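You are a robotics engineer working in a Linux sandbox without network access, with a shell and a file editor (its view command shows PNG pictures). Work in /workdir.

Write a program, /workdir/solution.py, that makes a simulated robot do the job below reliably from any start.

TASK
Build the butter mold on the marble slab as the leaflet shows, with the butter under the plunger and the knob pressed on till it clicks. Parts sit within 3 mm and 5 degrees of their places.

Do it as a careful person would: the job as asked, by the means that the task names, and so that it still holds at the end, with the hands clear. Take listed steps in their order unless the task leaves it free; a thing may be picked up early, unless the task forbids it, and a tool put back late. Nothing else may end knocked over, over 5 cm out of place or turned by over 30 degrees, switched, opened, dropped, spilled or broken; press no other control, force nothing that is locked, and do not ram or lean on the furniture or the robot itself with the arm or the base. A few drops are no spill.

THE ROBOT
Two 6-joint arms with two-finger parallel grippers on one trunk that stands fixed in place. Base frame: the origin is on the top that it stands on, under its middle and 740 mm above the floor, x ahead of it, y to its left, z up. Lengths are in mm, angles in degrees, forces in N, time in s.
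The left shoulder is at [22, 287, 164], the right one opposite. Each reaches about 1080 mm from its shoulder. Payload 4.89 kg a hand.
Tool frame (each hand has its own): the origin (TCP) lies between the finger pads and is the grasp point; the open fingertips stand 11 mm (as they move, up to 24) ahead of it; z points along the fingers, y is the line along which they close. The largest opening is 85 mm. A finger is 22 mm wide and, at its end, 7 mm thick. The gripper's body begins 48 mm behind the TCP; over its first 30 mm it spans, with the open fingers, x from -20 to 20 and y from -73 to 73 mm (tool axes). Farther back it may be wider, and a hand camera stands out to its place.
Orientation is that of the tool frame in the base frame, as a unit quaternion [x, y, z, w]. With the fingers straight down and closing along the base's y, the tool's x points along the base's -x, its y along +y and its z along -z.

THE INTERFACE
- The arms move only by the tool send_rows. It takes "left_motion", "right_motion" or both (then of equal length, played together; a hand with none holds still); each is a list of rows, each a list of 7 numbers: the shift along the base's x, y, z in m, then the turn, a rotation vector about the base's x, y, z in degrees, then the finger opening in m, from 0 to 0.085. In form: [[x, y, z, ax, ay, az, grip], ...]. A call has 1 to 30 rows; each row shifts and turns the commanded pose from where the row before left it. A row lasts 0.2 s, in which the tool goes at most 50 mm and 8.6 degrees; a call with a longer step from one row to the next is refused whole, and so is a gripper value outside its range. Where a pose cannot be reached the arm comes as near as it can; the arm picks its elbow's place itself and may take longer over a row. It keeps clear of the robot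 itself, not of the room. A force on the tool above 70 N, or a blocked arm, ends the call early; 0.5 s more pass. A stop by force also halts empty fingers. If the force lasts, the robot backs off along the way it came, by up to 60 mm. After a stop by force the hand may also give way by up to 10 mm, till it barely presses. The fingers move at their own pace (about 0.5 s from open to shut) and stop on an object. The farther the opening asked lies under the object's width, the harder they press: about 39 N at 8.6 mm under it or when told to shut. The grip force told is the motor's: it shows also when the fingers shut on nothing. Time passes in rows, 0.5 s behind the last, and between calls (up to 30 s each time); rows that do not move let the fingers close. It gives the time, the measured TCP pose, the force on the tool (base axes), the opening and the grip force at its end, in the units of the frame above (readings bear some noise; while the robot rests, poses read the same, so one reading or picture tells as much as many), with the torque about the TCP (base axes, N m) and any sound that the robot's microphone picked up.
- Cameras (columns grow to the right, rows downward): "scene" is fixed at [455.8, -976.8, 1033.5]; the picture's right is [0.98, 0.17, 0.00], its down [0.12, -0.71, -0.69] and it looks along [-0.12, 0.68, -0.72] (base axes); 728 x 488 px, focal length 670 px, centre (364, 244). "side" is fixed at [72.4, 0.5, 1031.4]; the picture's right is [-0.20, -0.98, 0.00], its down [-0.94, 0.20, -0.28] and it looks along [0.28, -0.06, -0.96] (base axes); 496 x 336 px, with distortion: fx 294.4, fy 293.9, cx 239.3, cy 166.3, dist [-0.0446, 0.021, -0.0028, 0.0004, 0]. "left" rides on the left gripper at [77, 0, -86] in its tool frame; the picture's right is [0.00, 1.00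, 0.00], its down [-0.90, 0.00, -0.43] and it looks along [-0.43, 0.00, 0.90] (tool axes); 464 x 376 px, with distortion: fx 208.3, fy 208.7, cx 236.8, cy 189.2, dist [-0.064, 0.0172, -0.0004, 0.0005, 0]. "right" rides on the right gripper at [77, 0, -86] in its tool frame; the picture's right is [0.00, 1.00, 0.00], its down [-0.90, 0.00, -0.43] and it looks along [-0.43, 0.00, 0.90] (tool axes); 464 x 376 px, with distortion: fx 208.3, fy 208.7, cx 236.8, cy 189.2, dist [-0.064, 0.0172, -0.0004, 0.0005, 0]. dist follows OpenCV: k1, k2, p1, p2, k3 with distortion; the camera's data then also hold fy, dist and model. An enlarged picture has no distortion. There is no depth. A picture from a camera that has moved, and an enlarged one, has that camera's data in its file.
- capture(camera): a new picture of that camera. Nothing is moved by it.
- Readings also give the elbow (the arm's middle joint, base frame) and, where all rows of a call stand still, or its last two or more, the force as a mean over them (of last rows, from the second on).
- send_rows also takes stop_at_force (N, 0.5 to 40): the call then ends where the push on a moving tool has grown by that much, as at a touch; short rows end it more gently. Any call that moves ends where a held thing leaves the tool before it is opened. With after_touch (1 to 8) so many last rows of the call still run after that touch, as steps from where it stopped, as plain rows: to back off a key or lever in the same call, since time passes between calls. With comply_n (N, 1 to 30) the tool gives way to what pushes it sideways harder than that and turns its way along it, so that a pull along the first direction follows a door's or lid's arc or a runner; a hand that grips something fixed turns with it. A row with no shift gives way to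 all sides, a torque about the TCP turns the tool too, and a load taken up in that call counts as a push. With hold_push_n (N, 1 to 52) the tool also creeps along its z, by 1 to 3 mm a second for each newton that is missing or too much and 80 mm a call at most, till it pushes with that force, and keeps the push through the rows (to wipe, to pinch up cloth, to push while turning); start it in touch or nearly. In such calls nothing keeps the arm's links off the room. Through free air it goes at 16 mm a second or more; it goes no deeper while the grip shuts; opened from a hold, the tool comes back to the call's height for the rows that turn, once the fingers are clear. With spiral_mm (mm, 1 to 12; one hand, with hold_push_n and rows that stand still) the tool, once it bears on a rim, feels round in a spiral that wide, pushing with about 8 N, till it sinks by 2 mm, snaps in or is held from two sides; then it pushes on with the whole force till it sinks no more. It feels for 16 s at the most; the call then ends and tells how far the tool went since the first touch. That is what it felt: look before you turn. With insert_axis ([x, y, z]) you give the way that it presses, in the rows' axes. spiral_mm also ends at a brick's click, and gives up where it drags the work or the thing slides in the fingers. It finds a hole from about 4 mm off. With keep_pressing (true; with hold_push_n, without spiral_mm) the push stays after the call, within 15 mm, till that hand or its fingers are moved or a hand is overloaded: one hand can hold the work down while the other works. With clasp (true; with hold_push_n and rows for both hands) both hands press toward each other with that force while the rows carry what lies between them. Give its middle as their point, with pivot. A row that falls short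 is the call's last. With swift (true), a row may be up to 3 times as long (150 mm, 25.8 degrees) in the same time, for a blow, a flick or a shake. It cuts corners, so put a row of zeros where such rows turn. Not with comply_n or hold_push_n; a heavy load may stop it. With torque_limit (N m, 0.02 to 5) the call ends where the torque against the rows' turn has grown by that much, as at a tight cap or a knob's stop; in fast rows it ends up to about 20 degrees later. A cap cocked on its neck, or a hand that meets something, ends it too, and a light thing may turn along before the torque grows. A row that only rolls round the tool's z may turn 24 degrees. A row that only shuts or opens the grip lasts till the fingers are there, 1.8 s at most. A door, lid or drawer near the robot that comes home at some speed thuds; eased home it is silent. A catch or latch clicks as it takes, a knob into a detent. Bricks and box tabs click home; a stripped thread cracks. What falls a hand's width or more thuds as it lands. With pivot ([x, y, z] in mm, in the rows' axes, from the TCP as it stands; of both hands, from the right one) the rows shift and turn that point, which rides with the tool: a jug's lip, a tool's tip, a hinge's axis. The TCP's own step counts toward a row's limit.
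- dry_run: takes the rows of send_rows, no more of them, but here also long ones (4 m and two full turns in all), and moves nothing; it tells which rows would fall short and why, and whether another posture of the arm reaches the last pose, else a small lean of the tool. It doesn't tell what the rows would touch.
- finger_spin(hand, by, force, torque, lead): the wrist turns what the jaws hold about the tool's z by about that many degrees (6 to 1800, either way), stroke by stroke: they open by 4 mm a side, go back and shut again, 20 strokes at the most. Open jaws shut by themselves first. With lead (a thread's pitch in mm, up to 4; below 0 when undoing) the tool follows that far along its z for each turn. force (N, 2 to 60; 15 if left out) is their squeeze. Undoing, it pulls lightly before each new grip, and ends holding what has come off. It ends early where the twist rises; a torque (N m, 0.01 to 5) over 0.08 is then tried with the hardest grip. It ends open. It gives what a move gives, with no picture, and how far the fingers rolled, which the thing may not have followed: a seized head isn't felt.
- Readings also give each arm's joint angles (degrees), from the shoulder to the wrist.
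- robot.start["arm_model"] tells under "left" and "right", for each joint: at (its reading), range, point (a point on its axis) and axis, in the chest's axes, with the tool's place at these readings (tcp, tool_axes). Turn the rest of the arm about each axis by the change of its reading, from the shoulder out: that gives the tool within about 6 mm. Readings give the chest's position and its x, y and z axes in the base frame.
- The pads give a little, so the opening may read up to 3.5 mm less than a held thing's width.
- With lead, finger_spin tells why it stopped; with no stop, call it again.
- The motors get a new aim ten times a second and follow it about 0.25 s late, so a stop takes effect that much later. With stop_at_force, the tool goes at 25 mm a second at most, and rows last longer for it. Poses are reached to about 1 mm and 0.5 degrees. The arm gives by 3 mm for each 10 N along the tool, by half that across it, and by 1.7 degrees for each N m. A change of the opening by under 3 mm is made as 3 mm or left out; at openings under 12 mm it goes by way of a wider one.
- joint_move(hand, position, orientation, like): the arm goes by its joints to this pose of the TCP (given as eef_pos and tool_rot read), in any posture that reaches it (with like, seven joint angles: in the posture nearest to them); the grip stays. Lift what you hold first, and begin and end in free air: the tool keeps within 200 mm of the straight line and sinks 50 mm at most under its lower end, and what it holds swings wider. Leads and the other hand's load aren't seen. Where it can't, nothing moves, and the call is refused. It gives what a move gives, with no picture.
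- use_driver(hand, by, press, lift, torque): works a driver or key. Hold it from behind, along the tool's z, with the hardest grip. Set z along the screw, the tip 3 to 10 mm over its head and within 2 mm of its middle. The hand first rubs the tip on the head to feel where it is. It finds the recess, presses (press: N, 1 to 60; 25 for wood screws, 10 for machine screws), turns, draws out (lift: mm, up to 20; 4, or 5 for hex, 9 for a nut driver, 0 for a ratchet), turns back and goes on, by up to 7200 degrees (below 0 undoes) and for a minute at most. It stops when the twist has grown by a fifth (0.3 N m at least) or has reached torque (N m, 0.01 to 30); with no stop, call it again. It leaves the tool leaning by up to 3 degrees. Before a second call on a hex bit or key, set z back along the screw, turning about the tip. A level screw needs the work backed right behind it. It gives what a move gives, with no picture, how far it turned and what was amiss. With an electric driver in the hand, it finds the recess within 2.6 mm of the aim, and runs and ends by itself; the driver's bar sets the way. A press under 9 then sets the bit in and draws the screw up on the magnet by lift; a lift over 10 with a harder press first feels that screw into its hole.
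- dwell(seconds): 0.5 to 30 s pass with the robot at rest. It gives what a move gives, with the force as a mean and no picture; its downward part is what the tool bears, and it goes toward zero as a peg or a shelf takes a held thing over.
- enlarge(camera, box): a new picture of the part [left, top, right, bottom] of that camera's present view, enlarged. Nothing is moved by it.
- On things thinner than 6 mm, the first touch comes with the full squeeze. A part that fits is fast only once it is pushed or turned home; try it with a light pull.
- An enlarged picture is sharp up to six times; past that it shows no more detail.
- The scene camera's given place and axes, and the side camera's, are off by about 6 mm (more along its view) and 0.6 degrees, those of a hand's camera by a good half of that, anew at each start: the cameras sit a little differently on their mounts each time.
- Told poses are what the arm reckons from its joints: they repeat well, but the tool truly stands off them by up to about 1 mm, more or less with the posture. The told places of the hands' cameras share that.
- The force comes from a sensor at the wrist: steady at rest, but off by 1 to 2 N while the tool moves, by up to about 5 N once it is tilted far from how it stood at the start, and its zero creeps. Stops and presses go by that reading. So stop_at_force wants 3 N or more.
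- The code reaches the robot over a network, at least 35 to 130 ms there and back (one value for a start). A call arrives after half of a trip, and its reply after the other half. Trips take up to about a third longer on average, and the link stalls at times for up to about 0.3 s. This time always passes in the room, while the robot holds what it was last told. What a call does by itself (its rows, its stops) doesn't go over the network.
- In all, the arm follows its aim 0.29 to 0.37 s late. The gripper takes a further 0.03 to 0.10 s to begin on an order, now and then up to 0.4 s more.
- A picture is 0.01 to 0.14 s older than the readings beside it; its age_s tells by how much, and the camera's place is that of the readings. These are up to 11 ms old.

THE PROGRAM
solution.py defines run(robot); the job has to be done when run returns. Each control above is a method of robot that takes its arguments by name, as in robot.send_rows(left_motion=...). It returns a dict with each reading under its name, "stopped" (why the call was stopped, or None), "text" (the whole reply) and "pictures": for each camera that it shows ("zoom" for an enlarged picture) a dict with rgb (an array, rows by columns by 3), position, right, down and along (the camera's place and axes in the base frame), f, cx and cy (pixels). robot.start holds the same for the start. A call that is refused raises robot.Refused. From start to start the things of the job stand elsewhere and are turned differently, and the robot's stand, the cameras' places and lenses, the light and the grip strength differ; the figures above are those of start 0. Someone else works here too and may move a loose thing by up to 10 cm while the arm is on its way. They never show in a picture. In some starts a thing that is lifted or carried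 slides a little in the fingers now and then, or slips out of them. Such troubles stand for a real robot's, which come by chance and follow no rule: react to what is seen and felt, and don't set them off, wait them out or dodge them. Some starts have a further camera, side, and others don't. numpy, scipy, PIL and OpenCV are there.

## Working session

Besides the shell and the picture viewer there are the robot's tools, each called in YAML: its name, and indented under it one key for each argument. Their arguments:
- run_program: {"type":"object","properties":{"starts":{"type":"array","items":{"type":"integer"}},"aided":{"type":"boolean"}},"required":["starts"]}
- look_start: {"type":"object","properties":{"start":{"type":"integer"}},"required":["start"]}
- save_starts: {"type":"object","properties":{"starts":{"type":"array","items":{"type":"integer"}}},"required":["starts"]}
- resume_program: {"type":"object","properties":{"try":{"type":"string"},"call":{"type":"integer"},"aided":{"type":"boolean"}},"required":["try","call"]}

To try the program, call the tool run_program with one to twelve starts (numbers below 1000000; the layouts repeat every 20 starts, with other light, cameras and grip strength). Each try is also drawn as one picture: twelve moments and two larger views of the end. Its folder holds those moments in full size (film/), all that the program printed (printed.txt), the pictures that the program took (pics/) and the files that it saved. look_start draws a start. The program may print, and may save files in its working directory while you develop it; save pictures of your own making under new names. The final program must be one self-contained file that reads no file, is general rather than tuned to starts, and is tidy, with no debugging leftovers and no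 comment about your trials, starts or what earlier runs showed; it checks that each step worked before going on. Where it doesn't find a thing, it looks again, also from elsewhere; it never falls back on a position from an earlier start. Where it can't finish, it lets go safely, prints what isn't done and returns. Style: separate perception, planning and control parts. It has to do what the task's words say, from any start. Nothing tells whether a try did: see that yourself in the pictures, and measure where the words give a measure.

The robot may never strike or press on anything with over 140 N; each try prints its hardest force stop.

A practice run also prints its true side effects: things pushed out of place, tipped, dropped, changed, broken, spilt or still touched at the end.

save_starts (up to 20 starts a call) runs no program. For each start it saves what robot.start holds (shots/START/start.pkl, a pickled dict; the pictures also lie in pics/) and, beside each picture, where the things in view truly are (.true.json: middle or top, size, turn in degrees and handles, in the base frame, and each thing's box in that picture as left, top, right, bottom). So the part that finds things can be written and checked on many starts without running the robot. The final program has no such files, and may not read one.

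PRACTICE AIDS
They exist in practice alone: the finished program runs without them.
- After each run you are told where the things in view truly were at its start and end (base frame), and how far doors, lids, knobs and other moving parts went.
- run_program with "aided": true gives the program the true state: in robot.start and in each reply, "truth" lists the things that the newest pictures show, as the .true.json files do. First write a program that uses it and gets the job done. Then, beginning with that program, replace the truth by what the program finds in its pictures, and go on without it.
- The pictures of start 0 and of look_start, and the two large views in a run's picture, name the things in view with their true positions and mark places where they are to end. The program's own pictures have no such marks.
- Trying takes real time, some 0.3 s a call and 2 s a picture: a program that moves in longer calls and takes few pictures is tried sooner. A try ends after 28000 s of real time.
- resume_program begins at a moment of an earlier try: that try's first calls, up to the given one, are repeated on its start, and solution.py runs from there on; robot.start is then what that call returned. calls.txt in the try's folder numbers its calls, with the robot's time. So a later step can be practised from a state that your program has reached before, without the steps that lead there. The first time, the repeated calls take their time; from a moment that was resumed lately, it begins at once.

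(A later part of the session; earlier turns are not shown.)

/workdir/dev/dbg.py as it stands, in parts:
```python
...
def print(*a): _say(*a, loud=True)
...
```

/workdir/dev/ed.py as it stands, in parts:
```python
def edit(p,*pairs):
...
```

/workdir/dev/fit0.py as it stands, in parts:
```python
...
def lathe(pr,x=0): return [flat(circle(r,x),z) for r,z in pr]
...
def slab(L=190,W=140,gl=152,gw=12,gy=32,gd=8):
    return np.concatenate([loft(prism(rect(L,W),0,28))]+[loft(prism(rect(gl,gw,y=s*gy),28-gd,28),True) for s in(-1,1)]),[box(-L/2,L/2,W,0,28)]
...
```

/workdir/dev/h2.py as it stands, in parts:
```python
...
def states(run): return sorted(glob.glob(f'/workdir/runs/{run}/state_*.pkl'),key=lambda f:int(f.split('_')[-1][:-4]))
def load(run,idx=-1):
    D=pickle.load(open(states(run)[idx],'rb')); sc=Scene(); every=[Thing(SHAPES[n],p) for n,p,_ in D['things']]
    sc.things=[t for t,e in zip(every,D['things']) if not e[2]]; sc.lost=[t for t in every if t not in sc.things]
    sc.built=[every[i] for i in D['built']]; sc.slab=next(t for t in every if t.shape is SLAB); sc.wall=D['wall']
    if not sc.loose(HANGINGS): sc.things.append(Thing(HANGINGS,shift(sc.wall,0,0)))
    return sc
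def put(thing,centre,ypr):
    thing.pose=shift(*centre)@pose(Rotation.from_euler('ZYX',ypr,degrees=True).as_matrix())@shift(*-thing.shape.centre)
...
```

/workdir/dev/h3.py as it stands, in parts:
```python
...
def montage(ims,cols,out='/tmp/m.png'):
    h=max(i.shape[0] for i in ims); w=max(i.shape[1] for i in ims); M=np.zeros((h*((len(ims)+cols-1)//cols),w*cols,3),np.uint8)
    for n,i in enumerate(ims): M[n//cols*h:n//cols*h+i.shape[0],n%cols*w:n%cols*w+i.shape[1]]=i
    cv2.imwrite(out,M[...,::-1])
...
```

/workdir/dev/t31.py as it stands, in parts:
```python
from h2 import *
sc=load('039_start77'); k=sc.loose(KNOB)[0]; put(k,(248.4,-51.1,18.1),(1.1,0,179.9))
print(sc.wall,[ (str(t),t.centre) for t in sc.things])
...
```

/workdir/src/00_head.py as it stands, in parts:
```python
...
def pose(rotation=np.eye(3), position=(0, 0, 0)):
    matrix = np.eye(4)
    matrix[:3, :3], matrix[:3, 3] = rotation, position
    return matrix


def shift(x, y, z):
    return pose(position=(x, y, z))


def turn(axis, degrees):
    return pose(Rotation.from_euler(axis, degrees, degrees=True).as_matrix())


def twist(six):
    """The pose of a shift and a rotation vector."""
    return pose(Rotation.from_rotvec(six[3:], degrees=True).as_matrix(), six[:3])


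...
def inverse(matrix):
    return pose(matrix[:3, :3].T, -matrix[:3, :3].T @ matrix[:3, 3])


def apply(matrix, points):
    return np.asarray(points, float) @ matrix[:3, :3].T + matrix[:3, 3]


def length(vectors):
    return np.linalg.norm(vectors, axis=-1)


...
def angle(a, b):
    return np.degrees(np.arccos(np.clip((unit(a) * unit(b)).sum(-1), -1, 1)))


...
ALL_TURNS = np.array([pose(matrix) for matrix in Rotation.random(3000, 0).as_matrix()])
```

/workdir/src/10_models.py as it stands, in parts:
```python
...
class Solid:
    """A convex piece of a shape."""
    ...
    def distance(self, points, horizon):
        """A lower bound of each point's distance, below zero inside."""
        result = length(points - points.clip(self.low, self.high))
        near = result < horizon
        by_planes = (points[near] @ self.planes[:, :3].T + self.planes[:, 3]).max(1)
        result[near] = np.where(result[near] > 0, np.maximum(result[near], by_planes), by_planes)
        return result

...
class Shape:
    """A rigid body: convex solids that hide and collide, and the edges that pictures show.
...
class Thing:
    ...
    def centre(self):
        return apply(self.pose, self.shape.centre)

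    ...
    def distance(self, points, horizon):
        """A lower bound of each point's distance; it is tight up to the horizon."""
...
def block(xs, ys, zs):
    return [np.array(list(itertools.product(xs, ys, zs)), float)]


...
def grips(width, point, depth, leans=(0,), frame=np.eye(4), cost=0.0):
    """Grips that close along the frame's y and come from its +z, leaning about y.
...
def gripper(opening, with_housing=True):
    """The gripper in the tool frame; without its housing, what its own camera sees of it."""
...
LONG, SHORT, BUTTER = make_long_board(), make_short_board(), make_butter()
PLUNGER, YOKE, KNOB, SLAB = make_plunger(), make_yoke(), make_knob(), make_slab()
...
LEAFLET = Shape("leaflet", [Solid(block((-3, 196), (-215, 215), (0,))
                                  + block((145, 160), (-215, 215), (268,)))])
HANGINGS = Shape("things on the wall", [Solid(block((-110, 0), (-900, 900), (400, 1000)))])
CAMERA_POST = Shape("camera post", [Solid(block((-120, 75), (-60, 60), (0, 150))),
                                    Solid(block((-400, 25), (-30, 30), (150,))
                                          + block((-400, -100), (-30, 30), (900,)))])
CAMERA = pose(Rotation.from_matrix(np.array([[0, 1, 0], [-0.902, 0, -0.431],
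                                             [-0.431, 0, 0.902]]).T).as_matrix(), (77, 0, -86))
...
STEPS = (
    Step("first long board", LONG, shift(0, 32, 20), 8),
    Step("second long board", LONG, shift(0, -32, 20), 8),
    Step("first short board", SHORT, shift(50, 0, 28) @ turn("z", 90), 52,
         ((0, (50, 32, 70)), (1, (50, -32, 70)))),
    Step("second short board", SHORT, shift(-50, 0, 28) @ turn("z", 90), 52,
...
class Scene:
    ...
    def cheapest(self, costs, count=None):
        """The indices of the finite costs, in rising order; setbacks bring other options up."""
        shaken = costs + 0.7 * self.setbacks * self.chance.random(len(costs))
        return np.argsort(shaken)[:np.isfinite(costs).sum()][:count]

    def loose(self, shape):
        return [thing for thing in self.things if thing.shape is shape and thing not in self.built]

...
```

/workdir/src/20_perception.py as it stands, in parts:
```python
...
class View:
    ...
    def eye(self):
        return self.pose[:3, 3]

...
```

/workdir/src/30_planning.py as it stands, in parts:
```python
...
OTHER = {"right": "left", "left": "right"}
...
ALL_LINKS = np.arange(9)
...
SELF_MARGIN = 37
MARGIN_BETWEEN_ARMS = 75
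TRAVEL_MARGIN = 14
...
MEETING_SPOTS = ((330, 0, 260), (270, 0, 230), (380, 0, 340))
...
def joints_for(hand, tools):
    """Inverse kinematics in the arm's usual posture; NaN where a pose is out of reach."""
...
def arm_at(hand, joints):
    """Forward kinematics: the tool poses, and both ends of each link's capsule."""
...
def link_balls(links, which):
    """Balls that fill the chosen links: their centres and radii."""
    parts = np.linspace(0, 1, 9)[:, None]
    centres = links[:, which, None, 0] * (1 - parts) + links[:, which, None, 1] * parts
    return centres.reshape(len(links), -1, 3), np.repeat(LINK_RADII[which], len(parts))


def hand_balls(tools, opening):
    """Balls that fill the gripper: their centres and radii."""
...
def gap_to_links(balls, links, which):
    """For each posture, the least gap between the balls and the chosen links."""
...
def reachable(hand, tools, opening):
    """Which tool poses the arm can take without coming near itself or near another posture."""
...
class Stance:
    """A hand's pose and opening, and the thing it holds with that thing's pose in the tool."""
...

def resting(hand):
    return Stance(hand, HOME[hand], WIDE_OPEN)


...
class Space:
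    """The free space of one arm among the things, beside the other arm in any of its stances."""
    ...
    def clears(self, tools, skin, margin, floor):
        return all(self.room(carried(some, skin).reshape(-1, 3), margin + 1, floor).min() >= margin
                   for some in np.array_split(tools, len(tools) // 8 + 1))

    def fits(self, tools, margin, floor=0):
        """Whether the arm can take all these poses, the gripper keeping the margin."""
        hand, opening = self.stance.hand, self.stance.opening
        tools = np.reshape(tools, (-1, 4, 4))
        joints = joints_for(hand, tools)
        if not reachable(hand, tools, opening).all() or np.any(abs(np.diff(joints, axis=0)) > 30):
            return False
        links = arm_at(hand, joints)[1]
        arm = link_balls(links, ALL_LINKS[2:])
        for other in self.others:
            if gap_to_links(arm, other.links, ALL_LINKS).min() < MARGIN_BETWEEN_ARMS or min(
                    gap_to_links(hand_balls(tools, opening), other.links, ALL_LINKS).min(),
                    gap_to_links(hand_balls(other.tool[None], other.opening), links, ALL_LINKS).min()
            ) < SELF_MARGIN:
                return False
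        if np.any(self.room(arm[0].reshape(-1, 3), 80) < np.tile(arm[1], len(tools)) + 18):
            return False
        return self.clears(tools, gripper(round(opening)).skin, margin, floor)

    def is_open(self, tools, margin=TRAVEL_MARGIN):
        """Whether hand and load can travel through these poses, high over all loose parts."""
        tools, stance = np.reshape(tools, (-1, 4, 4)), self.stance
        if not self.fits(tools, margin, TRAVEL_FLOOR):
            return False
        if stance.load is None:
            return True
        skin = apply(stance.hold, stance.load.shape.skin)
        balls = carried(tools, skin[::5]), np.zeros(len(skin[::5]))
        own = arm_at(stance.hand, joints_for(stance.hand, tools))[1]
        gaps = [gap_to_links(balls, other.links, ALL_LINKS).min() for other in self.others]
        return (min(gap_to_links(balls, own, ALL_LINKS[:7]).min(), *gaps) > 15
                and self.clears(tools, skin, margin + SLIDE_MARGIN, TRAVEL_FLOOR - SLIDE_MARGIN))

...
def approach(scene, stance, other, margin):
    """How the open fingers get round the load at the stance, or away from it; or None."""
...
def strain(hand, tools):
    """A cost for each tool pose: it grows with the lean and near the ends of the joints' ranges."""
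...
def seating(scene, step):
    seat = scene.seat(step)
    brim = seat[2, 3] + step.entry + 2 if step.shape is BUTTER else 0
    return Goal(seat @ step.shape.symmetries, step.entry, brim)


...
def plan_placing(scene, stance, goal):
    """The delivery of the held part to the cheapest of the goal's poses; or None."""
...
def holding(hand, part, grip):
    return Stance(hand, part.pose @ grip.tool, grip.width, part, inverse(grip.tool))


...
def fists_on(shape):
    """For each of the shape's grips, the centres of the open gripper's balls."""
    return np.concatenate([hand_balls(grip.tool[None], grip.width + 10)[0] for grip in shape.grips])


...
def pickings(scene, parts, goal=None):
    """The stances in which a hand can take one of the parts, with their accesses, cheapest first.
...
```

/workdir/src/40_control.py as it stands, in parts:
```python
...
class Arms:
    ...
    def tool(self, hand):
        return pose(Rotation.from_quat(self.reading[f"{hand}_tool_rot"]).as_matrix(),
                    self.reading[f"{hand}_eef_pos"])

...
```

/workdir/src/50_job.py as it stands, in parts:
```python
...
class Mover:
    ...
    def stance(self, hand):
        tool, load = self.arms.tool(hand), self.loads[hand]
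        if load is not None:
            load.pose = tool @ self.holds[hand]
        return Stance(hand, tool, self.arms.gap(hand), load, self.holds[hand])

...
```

View /tmp/a.png

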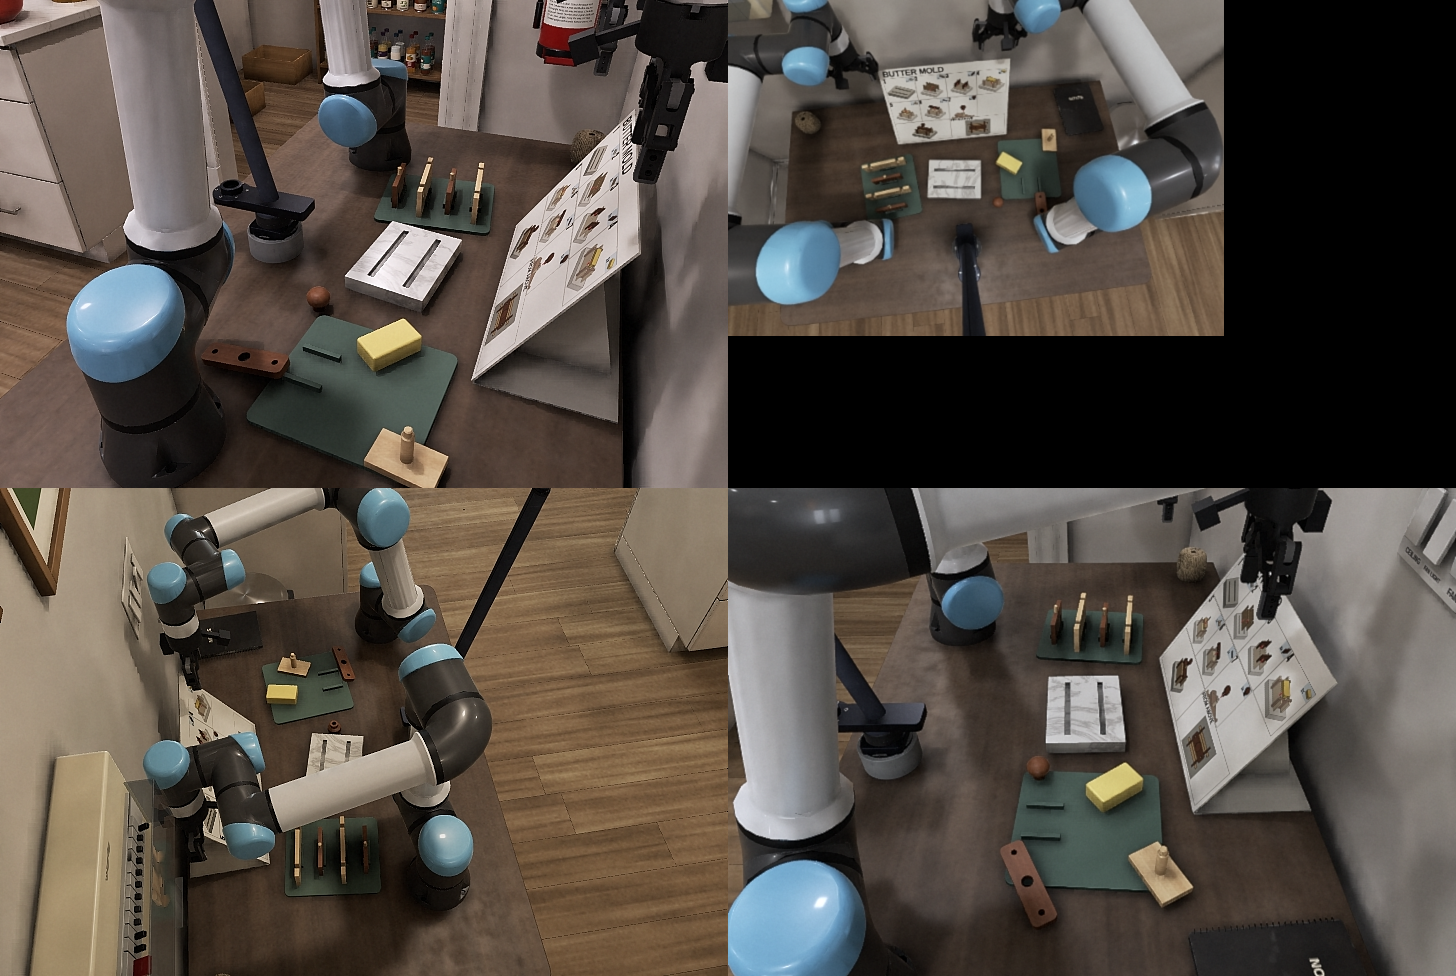

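```bash
cd /workdir/dev && export OMP_NUM_THREADS=1 && cat > t32.py <<'E'
from h3 import *
import pickle
ims=[]
POST=[Solid(lathe([(50,0),(50,50)])),Solid(lathe([(40,50),(40,90)])),Solid(block((-105,70),(-28,28),(85,135)))]+CAMERA_POST.solids[1:]
for s in (70,78,1,3,5,7,9,12):
    P=pickle.load(open(f'../shots/{s}/start.pkl','rb'))['pictures']['scene']
    R=np.array([P['right'],P['down'],P['along']]); im=cv2.resize(P['rgb'],None,fx=2,fy=2,interpolation=cv2.INTER_CUBIC); im=np.clip(im*1.5,0,255).astype(np.uint8)
    def pr(p):
        l=(p-P['position'])@R.T; return 2*(np.array([P['cx'],P['cy']])+P['f']*l[:,:2]/l[:,2:])
    for so in POST: cv2.polylines(im,[cv2.convexHull(pr(so.corners).astype(np.int32))],True,(0,255,0),1)
    c=pr(np.array([[0,0,100.]]))[0].astype(int); im=cv2.copyMakeBorder(im,300,300,300,300,0)
    ims.append(im[c[1]+100:c[1]+500,c[0]+100:c[0]+500])
montage(ims,4,'/tmp/a.png')
E
python3 t32.py
```

```text
(no output)
```

View /tmp/a.png

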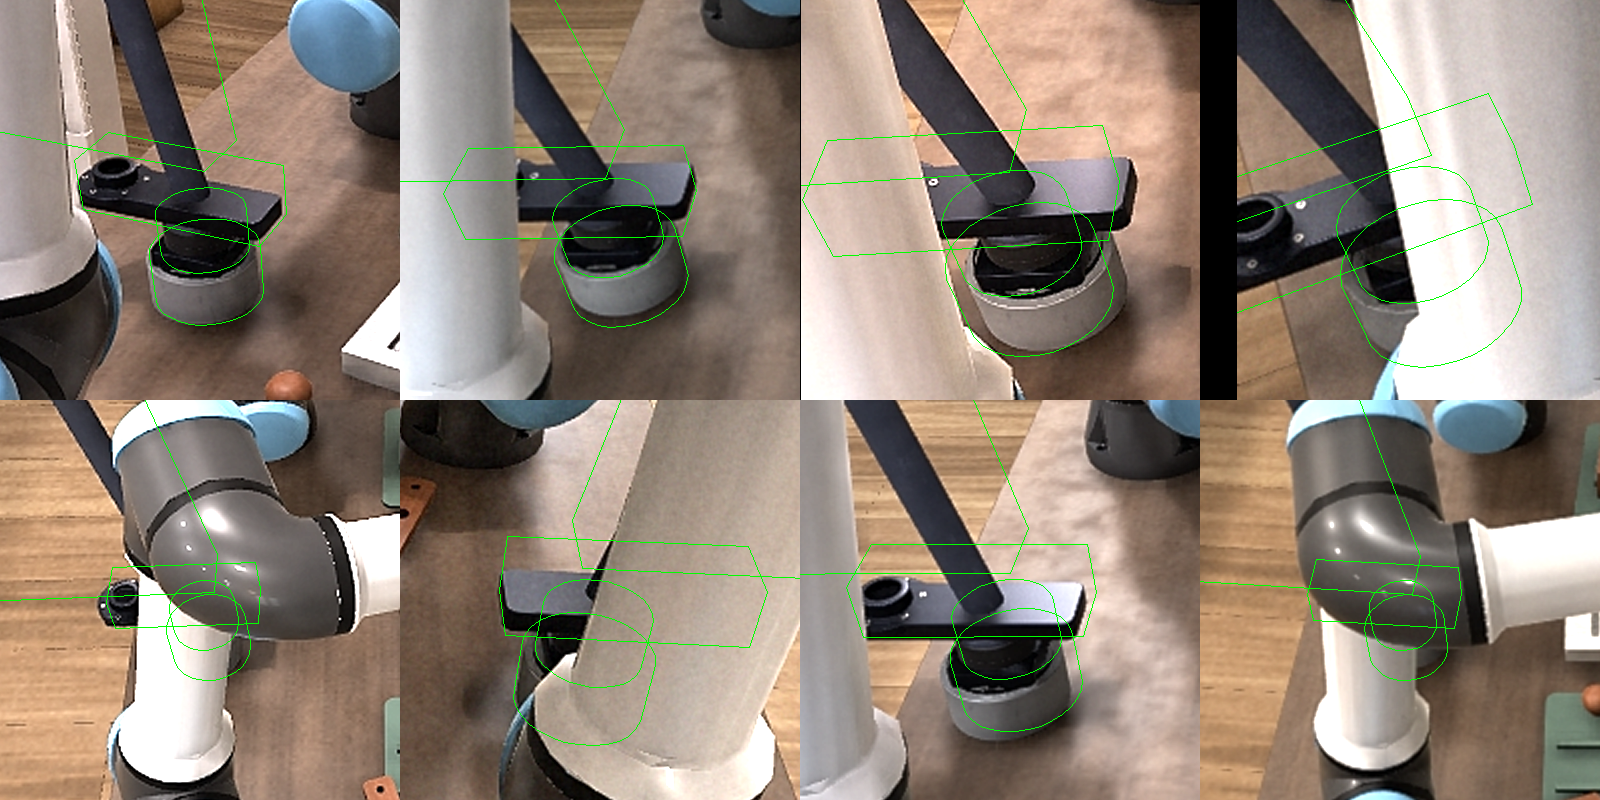

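```bash
cd /workdir && cp -r src src_v4 && export OMP_NUM_THREADS=1 && PYTHONPATH=dev python3 - <<'E'
from ed import edit
edit('src/10_models.py',(('CAMERA_POST = Shape(','CAMERA = pose('),'''CAMERA_POST = Shape("camera post", [
    Solid(lathe([(54, 0), (54, 85)])), Solid(block((-125, 76), (-33, 33), (80, 130))),
    Solid(block((-400, 25), (-30, 30), (130,)) + block((-400, -100), (-30, 30), (900,)))])
'''))
E
grep -n -A4 "^CAMERA_POST" src/10_models.py; cat dev/ed.py; cd dev; cat > mc.py <<'E'
from h2 import *
RUNS=sorted(os.path.basename(d) for d in glob.glob('/workdir/runs/03[39]_*'))
def clearance(sc,part,P):
    pts=apply(P,part.shape.skin)
    d=min(pts[:,2].min(),*(t.distance(pts,6).min() for t in sc.things if t is not part))
    return d
def settle(sc,part,xy,turned,rng,steps=260):
    sh=part.shape; C=shift(*-sh.centre)
    def drop(xy,R,z0):
        z=z0; M=lambda z: shift(*xy,z)@R@C
        while clearance(sc,part,M(z))<0: 
            z+=2
            if z>160: return 999
        for _ in range(30):
            d=clearance(sc,part,M(z))
            if d<0.15: break
            z-=min(d,6)
        return z
    R=turned; z=drop(xy,R,max(20,-apply(R@C,sh.corners)[:,2].min()))
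    for i in range(steps):
        s=14*(1-i/steps)**2+0.7
        v=rng.normal(size=3)*s*[1,1,0.1]; R2=twist(np.r_[0,0,0,v])@R; xy2=xy+np.radians([v[1],-v[0]])*10+rng.normal(size=2)*0.3
        z2=drop(xy2,R2,z)
        if z2<z-0.02: xy,R,z=xy2,R2,z2
    return shift(*xy,z)@R@C
def cases(seed,n,kinds=None):
    rng=np.random.default_rng(seed)
    while n:
        run=RUNS[rng.integers(len(RUNS))]; k=rng.choice(kinds or [0,1,2,3,4,5,6,7,7])
        if k>=len(states(run)): continue
        sc=load(run,k)
        if len(sc.built)!=k or not sc.loose(STEPS[k].shape): continue
        part=sc.loose(STEPS[k].shape)[0]
        if rng.random()<0.5:
            mode='moved'; a=rng.uniform(0,6.3); xy=part.centre[:2]+rng.uniform(40,100)*np.array([np.cos(a),np.sin(a)])
            R=turn('z',rng.uniform(-40,40))@pose(part.pose[:3,:3])
            if part.shape is KNOB: R=ALL_TURNS[rng.integers(3000)]
        else:
            mode='dropped'; xy=part.centre[:2]+(sc.slab.centre-part.centre)[:2]*rng.uniform(0,0.8)+rng.normal(size=2)*35; R=ALL_TURNS[rng.integers(3000)]
            if part.shape in (LONG,SHORT,YOKE): R=turn('z',rng.uniform(0,360))@turn('x',rng.uniform(50,130)+90*(part.shape is YOKE))
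        if min(length(xy-[60,s]) for s in (420,-420))<140: continue
        P=settle(sc,part,xy,R,rng); part.pose=P
        if part.centre[2]>75 or sc.loose(LEAFLET)[0].distance(part.corners,20).min()<4 or sc.things[0].distance(part.corners,20).min()<4: continue
        n-=1; yield run,k,mode,P
if __name__=='__main__':
    seed=int(sys.argv[1]); C=list(cases(seed,int(sys.argv[2]))); pickle.dump(C,open(f'/workdir/dev/cases{seed}.pkl','wb'))
E
(time python3 mc.py 0 60) 2>&1 & (python3 mc.py 1 60); wait
```

```text
357:CAMERA_POST = Shape("camera post", [
358-    Solid(lathe([(54, 0), (54, 85)])), Solid(block((-125, 76), (-33, 33), (80, 130))),
359-    Solid(block((-400, 25), (-30, 30), (130,)) + block((-400, -100), (-30, 30), (900,)))])
360-CAMERA = pose(Rotation.from_matrix(np.array([[0, 1, 0], [-0.902, 0, -0.431],
361-                                             [-0.431, 0, 0.902]]).T).as_matrix(), (77, 0, -86))
def edit(p,*pairs):
    p='/workdir/'+p; s=open(p).read()
    for a,b in pairs:
        if isinstance(a,tuple):
            assert s.count(a[0])==1,(a[0],s.count(a[0]))
            i=s.index(a[0]); j=s.index(a[1],i) if a[1] else len(s); s=s[:i]+b+s[j:]
        else:
            assert s.count(a)==1,(a,s.count(a)); s=s.replace(a,b)
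    open(p,'w').write(s)

real	1m0.469s
user	0m58.876s
sys	0m0.078s
```

```bash
cd /workdir/dev; cat > t33.py <<'E'
from h2 import *
sc=load('039_start77'); k=sc.loose(KNOB)[0]; put(k,(248.4,-51.1,18.1),(1.1,0,179.9))
goal=seating(sc,STEPS[7])
giver,w=next(pickings(sc,[k]))
centres, radii = hand_balls(inverse(giver.hold)[None], giver.opening + 10)
gaps = (length(fists_on(KNOB)[:, :, None] - centres) - radii - radii[:, None]).min((1, 2))
ang=angle(KNOB.grip_tools[:,:3,2],inverse(giver.hold)[:3,2])
middle = shift(*-giver.load.shape.centre)
places = np.concatenate([shift(*spot) @ ALL_TURNS @ middle for spot in MEETING_SPOTS])
for a in (180,165,150,135,120,105,90):
  I=[i for i in np.argsort(-gaps) if abs(ang[i]-a)<2]
  for i in I[:4:2]:
    taker=holding('left',k,KNOB.grips[i])
    costs = sum(strain(stance.hand, places @ inverse(stance.hold)) for stance in (giver, taker))
    res=''
    t=time.time()
    for index in sc.cheapest(costs, 40):
        one, two = (replace(stance, tool=places[index] @ inverse(stance.hold)) for stance in (giver, taker))
        if not all(Space(sc, stance, [resting(OTHER[stance.hand])]).is_open(stance.tool) for stance in (one, two)): res+='o'; continue
        if not approach(sc, two, one, 3): res+='t'; continue
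        if not approach(sc, one, two, 3): res+='g'; continue
        res+=str(index//3000)
    print(a,round(gaps[i]),np.isfinite(costs).sum(),costs.min().round(1),res,round(time.time()-t,1), bool(plan_placing(sc,taker,goal)))
E
export OMP_NUM_THREADS=1; python3 t33.py
```

```text
180 19 161 6.3 oooooooooooooooooooooooooooooooooooooooo 0.2 True
180 13 150 6.2 oooooooooooooooooooooooooooooooooooooooo 0.2 True
165 18 185 5.8 oooooooooooooooooooooooooooooooooooooooo 0.2 True
165 18 184 5.8 oooooooooooooooooooooooooooooooooooooooo 0.2 True
150 18 288 5.3 oooooooooooooooooooooooooooooooooooooooo 0.1 True
150 18 278 5.2 ttootooooooooooooooooooooooooooooooooooo 0.3 True
135 13 424 4.6 oootoooooooooooooooooooooooooooooooooooo 0.2 True
135 13 402 4.8 oooooooooooooooooooooototoootooooootoooo 0.9 True
120 9 616 4.3 oooooooooooooooooooooooooooooooooooooooo 0.2 True
120 9 627 4.1 ooootoooooooooootooooooooooooooooooooooo 0.3 True
105 5 855 3.5 oootoooooooooooootoooooooooooooooooooooo 0.2 True
105 5 950 3.6 oooo2ooooooo0o2oooooooooooooogoooooooooo 0.9 True
90 2 1144 3.4 oooooooooooo11ooooooooog1goooooo2oootooo 1.8 True
90 2 1160 3.4 oooooooooootoooooootooo1otooo210ootooooo 1.6 False
```

```bash
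cd /workdir/dev; cat > t34.py <<'E'
from h2 import *
def why(sp,tool,margin=14,floor=62):
    hand,opening=sp.stance.hand,sp.stance.opening; tools=tool[None]; joints=joints_for(hand,tools)
    if not reachable(hand,tools,opening).all(): return 'unreach'
    links=arm_at(hand,joints)[1]; arm=link_balls(links,ALL_LINKS[2:])
    for other in sp.others:
        g=gap_to_links(arm,other.links,ALL_LINKS).min()
        if g<MARGIN_BETWEEN_ARMS: return 'arms%d'%g
        if min(gap_to_links(hand_balls(tools, opening), other.links, ALL_LINKS).min(),gap_to_links(hand_balls(other.tool[None], other.opening), links, ALL_LINKS).min())<SELF_MARGIN: return 'hand-arm'
    P=arm[0].reshape(-1,3)
    for t in sp.things:
        d=t.distance(P,80)-arm[1]
        if d.min()<18: return 'arm-%s%d'%(str(t)[:7],d.min())
    if (sp.scene.wall-P[:,0]-arm[1]).min()<18: return 'arm-wall'
    if (P[:,2]-arm[1]).min()<18: return 'arm-floor'
    P=apply(tool,gripper(round(opening)).skin)
    for t in sp.things:
        if t.distance(P,20).min()<margin: return 'hand-%s'%str(t)[:7]
    return 'ok' if sp.is_open(tool) else 'other'
if __name__=='__main__':
  sc=load('039_start77'); k=sc.loose(KNOB)[0]; put(k,(248.4,-51.1,18.1),(1.1,0,179.9))
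  giver,w=next(pickings(sc,[k]))
  centres, radii = hand_balls(inverse(giver.hold)[None], giver.opening + 10)
  gaps = (length(fists_on(KNOB)[:, :, None] - centres) - radii - radii[:, None]).min((1, 2))
  ang=angle(KNOB.grip_tools[:,:3,2],inverse(giver.hold)[:3,2])
  middle = shift(*-giver.load.shape.centre)
  places = np.concatenate([shift(*spot) @ ALL_TURNS @ middle for spot in MEETING_SPOTS])
  for a in (180,135,120):
    i=[i for i in np.argsort(-gaps) if abs(ang[i]-a)<2][0]
    taker=holding('left',k,KNOB.grips[i])
    costs = sum(strain(stance.hand, places @ inverse(stance.hold)) for stance in (giver, taker))
    print(a)
    for index in sc.cheapest(costs, 160)[::8]:
        one, two = (replace(stance, tool=places[index] @ inverse(stance.hold)) for stance in (giver, taker))
        print(index//3000,round(costs[index],1),one.tool[:3,2],two.tool[:3,2],[why(Space(sc, stance, [resting(OTHER[stance.hand])]),stance.tool) for stance in (one, two)], why(Space(sc,two,[one],{k:places[index]+1000*np.eye(4)[:,3:]*0}),two.tool,3))
E
export OMP_NUM_THREADS=1; python3 t34.py
```

```text
180
2 6.3 [ 0.96  0.23 -0.15] [-0.96 -0.23  0.15] ['ok', 'arm-leaflet-17'] arm-leaflet-17
2 6.3 [-0.84  0.54  0.05] [ 0.84 -0.54 -0.05] ['arm-leaflet16', 'ok'] other
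2 6.4 [-0.87  0.49  0.08] [ 0.87 -0.49 -0.08] ['arm-leaflet4', 'ok'] other
0 6.6 [-0.91  0.39  0.11] [ 0.91 -0.39 -0.11] ['arm-leaflet-32', 'ok'] other
2 6.7 [ 0.92  0.36 -0.13] [-0.92 -0.36  0.13] ['ok', 'arm-leaflet-11'] arm-leaflet-11
2 7.1 [-0.8   0.6   0.07] [ 0.8  -0.6  -0.07] ['arm-things -73', 'ok'] other
2 7.3 [ 0.99  0.15 -0.04] [-0.99 -0.15  0.04] ['ok', 'arm-leaflet12'] arm-leaflet12
2 7.7 [-0.79  0.62  0.  ] [ 0.79 -0.62 -0.  ] ['arm-things -88', 'ok'] other
2 8.1 [-0.75  0.65 -0.09] [ 0.75 -0.65  0.09] ['arm-things -93', 'ok'] other
1 8.3 [ 0.88  0.46 -0.06] [-0.88 -0.46  0.06] ['ok', 'arm-leaflet9'] arm-leaflet9
1 8.6 [ 0.82  0.57 -0.1 ] [-0.82 -0.57  0.1 ] ['ok', 'ok'] other
0 8.8 [ 0.85  0.51 -0.15] [-0.85 -0.51  0.15] ['ok', 'arm-leaflet-31'] arm-leaflet-31
2 9.3 [-0.99  0.08  0.08] [ 0.99 -0.08 -0.08] ['arm-leaflet2', 'ok'] other
0 9.5 [ 0.75  0.66 -0.03] [-0.75 -0.66  0.03] ['ok', 'arm-leaflet6'] arm-leaflet6
2 9.8 [-0.73  0.67  0.14] [ 0.73 -0.67 -0.14] ['arm-things -57', 'ok'] other
2 10.0 [ 0.49  0.87 -0.  ] [-0.49 -0.87  0.  ] ['ok', 'arm-things -41'] arm-things -41
2 10.1 [-0.6   0.8  -0.07] [ 0.6  -0.8   0.07] ['arm-things -55', 'ok'] other
2 10.5 [ 0.63  0.77 -0.12] [-0.63 -0.77  0.12] ['ok', 'arm-things -56'] arm-things -56
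1 11.3 [ 0.68  0.73 -0.09] [-0.68 -0.73  0.09] ['unreach', 'ok'] other
2 12.0 [-0.52  0.84 -0.13] [ 0.52 -0.84  0.13] ['arm-things -16', 'ok'] other
135
2 4.6 [ 0.6  -0.03 -0.8 ] [-0.97  0.19  0.15] ['ok', 'arm-leaflet-20'] arms34
1 4.7 [ 0.37 -0.81 -0.45] [-0.35  0.88 -0.31] ['ok', 'arms22'] arms-47
0 4.8 [ 0.26 -0.85 -0.46] [-0.53  0.81 -0.26] ['arms73', 'arm-things -59'] arms-82
0 4.9 [ 0.8   0.06 -0.6 ] [-0.93 -0.36 -0.09] ['ok', 'arm-leaflet-19'] arm-leaflet-19
0 4.9 [ 0.9   0.41 -0.14] [-0.77 -0.23 -0.59] ['ok', 'arm-things -62'] arm-things -62
2 5.0 [ 0.75  0.63 -0.2 ] [-0.75 -0.39 -0.53] ['ok', 'arm-things -94'] arm-things -94
2 5.1 [ 0.83  0.56 -0.01] [-0.75 -0.17 -0.64] ['ok', 'arm-things -94'] arm-things -94
1 5.1 [-0.02 -0.99 -0.14] [ 0.35  0.78 -0.51] ['hand-arm', 'hand-arm'] arms-66
0 5.2 [-0.43 -0.9  -0.09] [-0.04  0.86 -0.52] ['arm-things -21', 'arms-5'] arms-32
0 5.3 [-0.88 -0.47 -0.04] [ 0.46  0.69 -0.56] ['arm-leaflet-6', 'arms59'] arms-64
0 5.3 [ 0.65  0.47 -0.6 ] [-0.98  0.07  0.17] ['ok', 'arm-leaflet-63'] arm-leaflet-63
1 5.4 [-0.96  0.19 -0.2 ] [ 0.83 -0.1  -0.55] ['arm-things -16', 'arm-camera 8'] arm-camera 8
2 5.4 [-0.95  0.05 -0.32] [ 0.88 -0.22 -0.42] ['arm-things -94', 'ok'] other
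2 5.5 [ 0.8   0.12 -0.59] [-0.81 -0.58 -0.01] ['ok', 'arm-things -87'] arm-things -87
0 5.6 [ 0.48  0.65 -0.6 ] [-0.96 -0.26  0.14] ['ok', 'arm-leaflet-56'] arm-leaflet-56
0 5.6 [-0.88 -0.45  0.15] [ 0.74 -0.1  -0.67] ['arm-leaflet-30', 'ok'] arms30
1 5.7 [-0.72 -0.7   0.03] [ 0.08  0.92 -0.39] ['ok', 'arms28'] arms-75
0 5.8 [ 0.63 -0.57 -0.53] [-0.61  0.77 -0.21] ['ok', 'arm-things -47'] arms-72
2 5.9 [ 0.76  0.61 -0.21] [-1.    0.08 -0.  ] ['ok', 'arm-things -76'] arm-things -76
1 6.0 [ 0.28 -0.94 -0.21] [ 0.4   0.9  -0.16] ['arms58', 'arms65'] arms-53
120
1 4.3 [ 0.41 -0.91 -0.09] [-0.16  0.56 -0.81] ['arms15', 'arms20'] arms5
2 4.4 [ 0.74  0.56 -0.37] [-0.5  -0.62 -0.6 ] ['ok', 'arm-things -38'] arm-things -38
0 4.5 [ 0.34 -0.76 -0.55] [-0.07  0.91 -0.4 ] ['hand-arm', 'arms-12'] arms-66
2 4.5 [ 0.7  -0.   -0.72] [-0.92 -0.34 -0.19] ['ok', 'arm-things -82'] arm-things -82
1 4.5 [ 0.77  0.09 -0.63] [-0.93 -0.13 -0.36] ['ok', 'arm-things -47'] arm-things -47
1 4.5 [-0.35 -0.92 -0.16] [ 0.08  0.64 -0.76] ['hand-arm', 'arms21'] arms-67
0 4.6 [ 0.12 -0.93 -0.34] [ 0.38  0.77 -0.51] ['arms67', 'arms42'] arms-68
1 4.6 [-0.72 -0.69  0.08] [ 0.24  0.37 -0.9 ] ['ok', 'ok'] arms-82
1 4.6 [ 0.48 -0.87 -0.09] [-0.48  0.4  -0.78] ['arms8', 'ok'] arms51
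2 4.6 [ 0.65  0.72 -0.25] [-0.55 -0.44 -0.71] ['ok', 'arm-things -50'] arm-things -50
0 4.7 [-0.31 -0.86 -0.41] [-0.05  0.85 -0.52] ['arm-things -8', 'arms-3'] arms-53
2 4.7 [ 0.35 -0.88 -0.32] [-0.41  0.64 -0.65] ['arms35', 'arm-things -55'] arms-58
1 4.8 [-0.92 -0.1  -0.38] [ 0.8  -0.29 -0.53] ['arm-things -55', 'ok'] other
0 4.8 [-0.93 -0.1  -0.36] [ 0.78 -0.29 -0.55] ['arm-things -80', 'ok'] other
2 4.8 [ 0.53 -0.29 -0.8 ] [-0.98 -0.2   0.05] ['ok', 'arm-leaflet3'] arms22
1 4.8 [ 0.88  0.21 -0.43] [-0.67 -0.57 -0.48] ['arm-camera 3', 'ok'] other
1 4.9 [-0.97  0.17 -0.14] [ 0.65  0.15 -0.75] ['arm-things -20', 'ok'] other
0 5.0 [-0.96  0.29  0.07] [ 0.49  0.09 -0.87] ['arm-leaflet-36', 'ok'] arms70
0 5.0 [-0.65 -0.75 -0.11] [ 0.03  0.73 -0.68] ['arm-things -29', 'arms-13'] arms-65
1 5.1 [-0.94  0.22 -0.25] [ 0.6  -0.45 -0.66] ['arm-things -27', 'ok'] other
```

```bash
cd /workdir && export OMP_NUM_THREADS=1 && PYTHONPATH=dev python3 - <<'E'
from ed import edit
edit('src/30_planning.py',
(('def resting(hand):','def resting(hand):'),'''def apart(one, two):
    """Whether both arms keep clear of each other, for each of the stances' tool poses."""
    fists = [hand_balls(np.reshape(stance.tool, (-1, 4, 4)), stance.opening) for stance in (one, two)]
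    return ((gap_to_links(link_balls(one.links, ALL_LINKS[2:]), two.links, ALL_LINKS) > ARMS_MARGIN)
            & (gap_to_links(fists[0], two.links, ALL_LINKS) > SELF_MARGIN)
            & (gap_to_links(fists[1], one.links, ALL_LINKS) > SELF_MARGIN))


'''),
('MARGIN_BETWEEN_ARMS = 75','ARMS_MARGIN = 75'),
(('    def fits(self, tools, margin, floor=0):','    def is_open('),'''    def arm_fits(self, tools):
        """At which of the reachable tool poses the arm keeps clear of the things and the other arm."""
        stance = replace(self.stance, tool=tools)
        centres, radii = link_balls(stance.links, ALL_LINKS[2:])
        room = self.room(centres.reshape(-1, 3), 80).reshape(len(tools), -1) - radii
        return np.all([room.min(1) > 18, *(apart(stance, other) for other in self.others)], axis=0)

    def fits(self, tools, margin, floor=0):
        """Whether the arm can take all these poses, the gripper keeping the margin."""
        hand, opening = self.stance.hand, self.stance.opening
        tools = np.reshape(tools, (-1, 4, 4))
        return (reachable(hand, tools, opening).all()
                and np.all(abs(np.diff(joints_for(hand, tools), axis=0)) <= 30)
                and self.arm_fits(tools).all()
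                and self.clears(tools, gripper(round(opening)).skin, margin, floor))

'''))
E
cd dev; cat > t35.py <<'E'
from h2 import *
rng=np.random.default_rng(0)
for run in ('039_start77','039_start70'):
  sc=load(run); k=sc.loose(KNOB)[0]; put(k,(248.4,-151.1,26.1),(1.1,0,179.9)); print(run,sc.wall)
  giver,w=next(pickings(sc,[k]))
  centres, radii = hand_balls(inverse(giver.hold)[None], giver.opening + 10)
  gaps = (length(fists_on(KNOB)[:, :, None] - centres) - radii - radii[:, None]).min((1, 2))
  ang=angle(KNOB.grip_tools[:,:3,2],inverse(giver.hold)[:3,2])
  middle = shift(*-giver.load.shape.centre)
  places=np.tile(ALL_TURNS,(10,1,1)); places[:,:3,3]=rng.uniform((140,-200,160),(440,200,450),(len(places),3)); places=places@middle
  for a in (180,150,135,120,90):
    i=[i for i in np.argsort(-gaps) if abs(ang[i]-a)<2][0]
    taker=holding(OTHER[giver.hand],k,KNOB.grips[i])
    t=time.time(); costs = sum(strain(stance.hand, places @ inverse(stance.hold)) for stance in (giver, taker)); t1=time.time()-t
    idx=sc.cheapest(costs); P=places[idx]
    one,two=(replace(s,tool=P@inverse(s.hold)) for s in (giver,taker))
    t=time.time(); ap=apart(one,two); f=[Space(sc,s,[resting(OTHER[s.hand])]).arm_fits(s.tool) for s in (one,two)]; free=ap&f[0]&f[1]; t2=time.time()-t
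    good=[]
    for n in np.flatnonzero(free)[:40]:
        o,w=(replace(s,tool=P[n]@inverse(s.hold)) for s in (giver,taker))
        if all(Space(sc, s, [resting(OTHER[s.hand])]).is_open(s.tool) for s in (o,w)) and approach(sc,w,o,3) and approach(sc,o,w,3): good.append(n)
    X=apply(P[0],[0,0,0]) if 0 else P[good][:,:3,3]
    print(a,len(idx),ap.sum(),free.sum(),len(good),round(t1,2),round(t2,2),'rank',good[:3],'cost',costs[idx][good[:2]], X.mean(0).round() if good else '', X.std(0).round() if good else '')
E
python3 t35.py
```

```text
039_start77 635.0
180 490 278 160 5 0.82 0.15 rank [np.int64(13), np.int64(18), np.int64(20)] cost [6.29 6.3 ] [244.  83. 374.] [ 46. 111.  52.]
150 887 401 232 3 0.86 0.3 rank [np.int64(24), np.int64(25), np.int64(32)] cost [5.41 5.42] [ 278. -109.  268.] [  5.   9. 136.]
135 1318 561 269 2 0.82 0.43 rank [np.int64(55), np.int64(67)] cost [4.8  4.82] [234. 113. 326.] [ 0.  1. 61.]
120 1738 732 409 4 0.82 0.55 rank [np.int64(15), np.int64(26), np.int64(33)] cost [4.38 4.41] [240. 141. 366.] [ 8. 17. 47.]
90 3111 1243 834 7 0.86 1.0 rank [np.int64(21), np.int64(23), np.int64(33)] cost [3.46 3.47] [ 291. -102.  282.] [41. 27. 84.]
039_start70 583.0
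180 558 322 164 0 0.84 0.19 rank [] cost []  
150 780 360 207 2 0.84 0.25 rank [np.int64(0), np.int64(29)] cost [5.24 5.37] [ 209. -148.  394.] [14. 49.  0.]
135 1274 559 333 7 0.83 0.42 rank [np.int64(1), np.int64(4), np.int64(6)] cost [4.63 4.66] [ 219. -150.  366.] [23. 40. 42.]
120 1824 689 367 0 0.86 0.57 rank [] cost []  
90 3117 1117 703 0 0.64 1.13 rank [] cost []  
```

```bash
cd /workdir/dev && export OMP_NUM_THREADS=1 && cat > t36.py <<'E'
from h2 import *
from collections import Counter
def why(sp,tool,margin=14,floor=62):
    hand,opening=sp.stance.hand,sp.stance.opening; tools=tool[None]; joints=joints_for(hand,tools)
    if not reachable(hand,tools,opening).all(): return 'unreach'
    st=replace(sp.stance,tool=tools)
    if not apart(st,sp.others[0]).all(): return 'arms'
    if not sp.arm_fits(tools).all(): return 'arm-thing'
    P=apply(tool,gripper(round(opening)).skin)
    for t in sp.things:
        if t.distance(P,20).min()<margin: return 'hand-%s'%str(t)[:7]
    if sp.stance.load is not None:
        skin=apply(tool@sp.stance.hold,sp.stance.load.shape.skin)
        for t in sp.things:
            if t.distance(skin,40).min()<margin+20: return 'load-%s'%str(t)[:7]
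    return 'ok'
def why_app(sc,s,o):
    place={s.load:s.tool@s.hold}; out=[]
    for play in (20,8):
        sp=Space(sc,Stance(s.hand,s.tool,s.opening+play),[o],place)
        out.append(why(sp,s.tool,3,0))
        if out[-1]=='ok': out[-1]='ok:'+why(sp,shift(*(-57*s.tool[:3,2]))@s.tool)
    return out[-1]
if __name__=='__main__':
 rng=np.random.default_rng(0)
 for run in ('039_start77','039_start70'):
  sc=load(run); k=sc.loose(KNOB)[0]; put(k,(248.4,-151.1,26.1),(1.1,0,179.9)); print(run,sc.wall)
  giver,w=next(pickings(sc,[k]))
  centres, radii = hand_balls(inverse(giver.hold)[None], giver.opening + 10)
  gaps = (length(fists_on(KNOB)[:, :, None] - centres) - radii - radii[:, None]).min((1, 2))
  ang=angle(KNOB.grip_tools[:,:3,2],inverse(giver.hold)[:3,2])
  middle = shift(*-giver.load.shape.centre)
  places=np.tile(ALL_TURNS,(10,1,1)); places[:,:3,3]=rng.uniform((140,-200,160),(440,200,450),(len(places),3)); places=places@middle
  for a in (180,150,120):
    i=[i for i in np.argsort(-gaps) if abs(ang[i]-a)<2][0]
    taker=holding(OTHER[giver.hand],k,KNOB.grips[i])
    costs = sum(strain(stance.hand, places @ inverse(stance.hold)) for stance in (giver, taker))
    idx=sc.cheapest(costs); P=places[idx]
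    one,two=(replace(s,tool=P@inverse(s.hold)) for s in (giver,taker))
    ap=apart(one,two); f=[Space(sc,s,[resting(OTHER[s.hand])]).arm_fits(s.tool) for s in (one,two)]; free=ap&f[0]&f[1]
    C=Counter()
    for n in np.flatnonzero(free)[:60]:
        o,w=(replace(s,tool=P[n]@inverse(s.hold)) for s in (giver,taker))
        C[tuple([why(Space(sc, s, [resting(OTHER[s.hand])]),s.tool) for s in (o,w)]+[why_app(sc,w,o),why_app(sc,o,w)])]+=1
    print(a,C.most_common(7))
E
python3 t36.py
```

```text
039_start77 635.0
180 [(('ok', 'arm-thing', 'arm-thing', 'ok:ok'), 25), (('arm-thing', 'ok', 'ok:ok', 'arm-thing'), 10), (('ok', 'ok', 'ok:ok', 'ok:ok'), 7), (('ok', 'arm-thing', 'arm-thing', 'ok:unreach'), 3), (('ok', 'ok', 'ok:arm-thing', 'ok:ok'), 3), (('arm-thing', 'arm-thing', 'arm-thing', 'arm-thing'), 2), (('ok', 'arm-thing', 'arm-thing', 'ok:arm-thing'), 2)]
150 [(('arm-thing', 'ok', 'ok:ok', 'arm-thing'), 20), (('arm-thing', 'arm-thing', 'arm-thing', 'arm-thing'), 10), (('ok', 'ok', 'ok:ok', 'ok:ok'), 6), (('ok', 'arm-thing', 'arm-thing', 'ok:ok'), 5), (('arm-thing', 'ok', 'ok:arm-thing', 'arm-thing'), 4), (('ok', 'arm-thing', 'arm-thing', 'ok:arm-thing'), 4), (('ok', 'ok', 'ok:ok', 'ok:arm-thing'), 2)]
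120 [(('ok', 'arm-thing', 'arm-thing', 'ok:ok'), 36), (('ok', 'ok', 'ok:ok', 'ok:ok'), 9), (('ok', 'ok', 'ok:arm-thing', 'ok:ok'), 4), (('arms', 'ok', 'arms', 'arms'), 2), (('ok', 'arm-thing', 'arm-thing', 'ok:arm-thing'), 1), (('ok', 'ok', 'ok:unreach', 'ok:arm-thing'), 1), (('ok', 'ok', 'ok:ok', 'ok:arm-thing'), 1)]
039_start70 583.0
180 [(('ok', 'arm-thing', 'arm-thing', 'hand-gripper'), 21), (('arm-thing', 'ok', 'hand-gripper', 'arm-thing'), 17), (('arm-thing', 'arm-thing', 'arm-thing', 'arm-thing'), 13), (('ok', 'ok', 'hand-gripper', 'hand-gripper'), 4), (('arm-thing', 'hand-gripper', 'hand-gripper', 'arm-thing'), 1), (('arm-thing', 'load-gripper', 'hand-gripper', 'arm-thing'), 1), (('arm-thing', 'hand-leaflet', 'hand-gripper', 'arm-thing'), 1)]
150 [(('arm-thing', 'ok', 'ok:ok', 'arm-thing'), 26), (('ok', 'ok', 'ok:ok', 'ok:ok'), 6), (('arm-thing', 'hand-gripper', 'ok:ok', 'arm-thing'), 6), (('arm-thing', 'arm-thing', 'arm-thing', 'arm-thing'), 6), (('arm-thing', 'load-gripper', 'ok:ok', 'arm-thing'), 5), (('ok', 'arm-thing', 'arm-thing', 'ok:ok'), 3), (('ok', 'load-gripper', 'ok:ok', 'ok:arm-thing'), 2)]
120 [(('ok', 'arm-thing', 'arm-thing', 'ok:ok'), 21), (('ok', 'arm-thing', 'arms', 'arms'), 19), (('arms', 'arm-thing', 'arms', 'arms'), 5), (('arm-thing', 'arm-thing', 'arm-thing', 'arm-thing'), 4), (('ok', 'arm-thing', 'arm-thing', 'ok:arm-thing'), 4), (('arm-thing', 'arm-thing', 'arms', 'arms'), 2), (('arm-thing', 'ok', 'ok:arm-thing', 'arm-thing'), 2)]
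```

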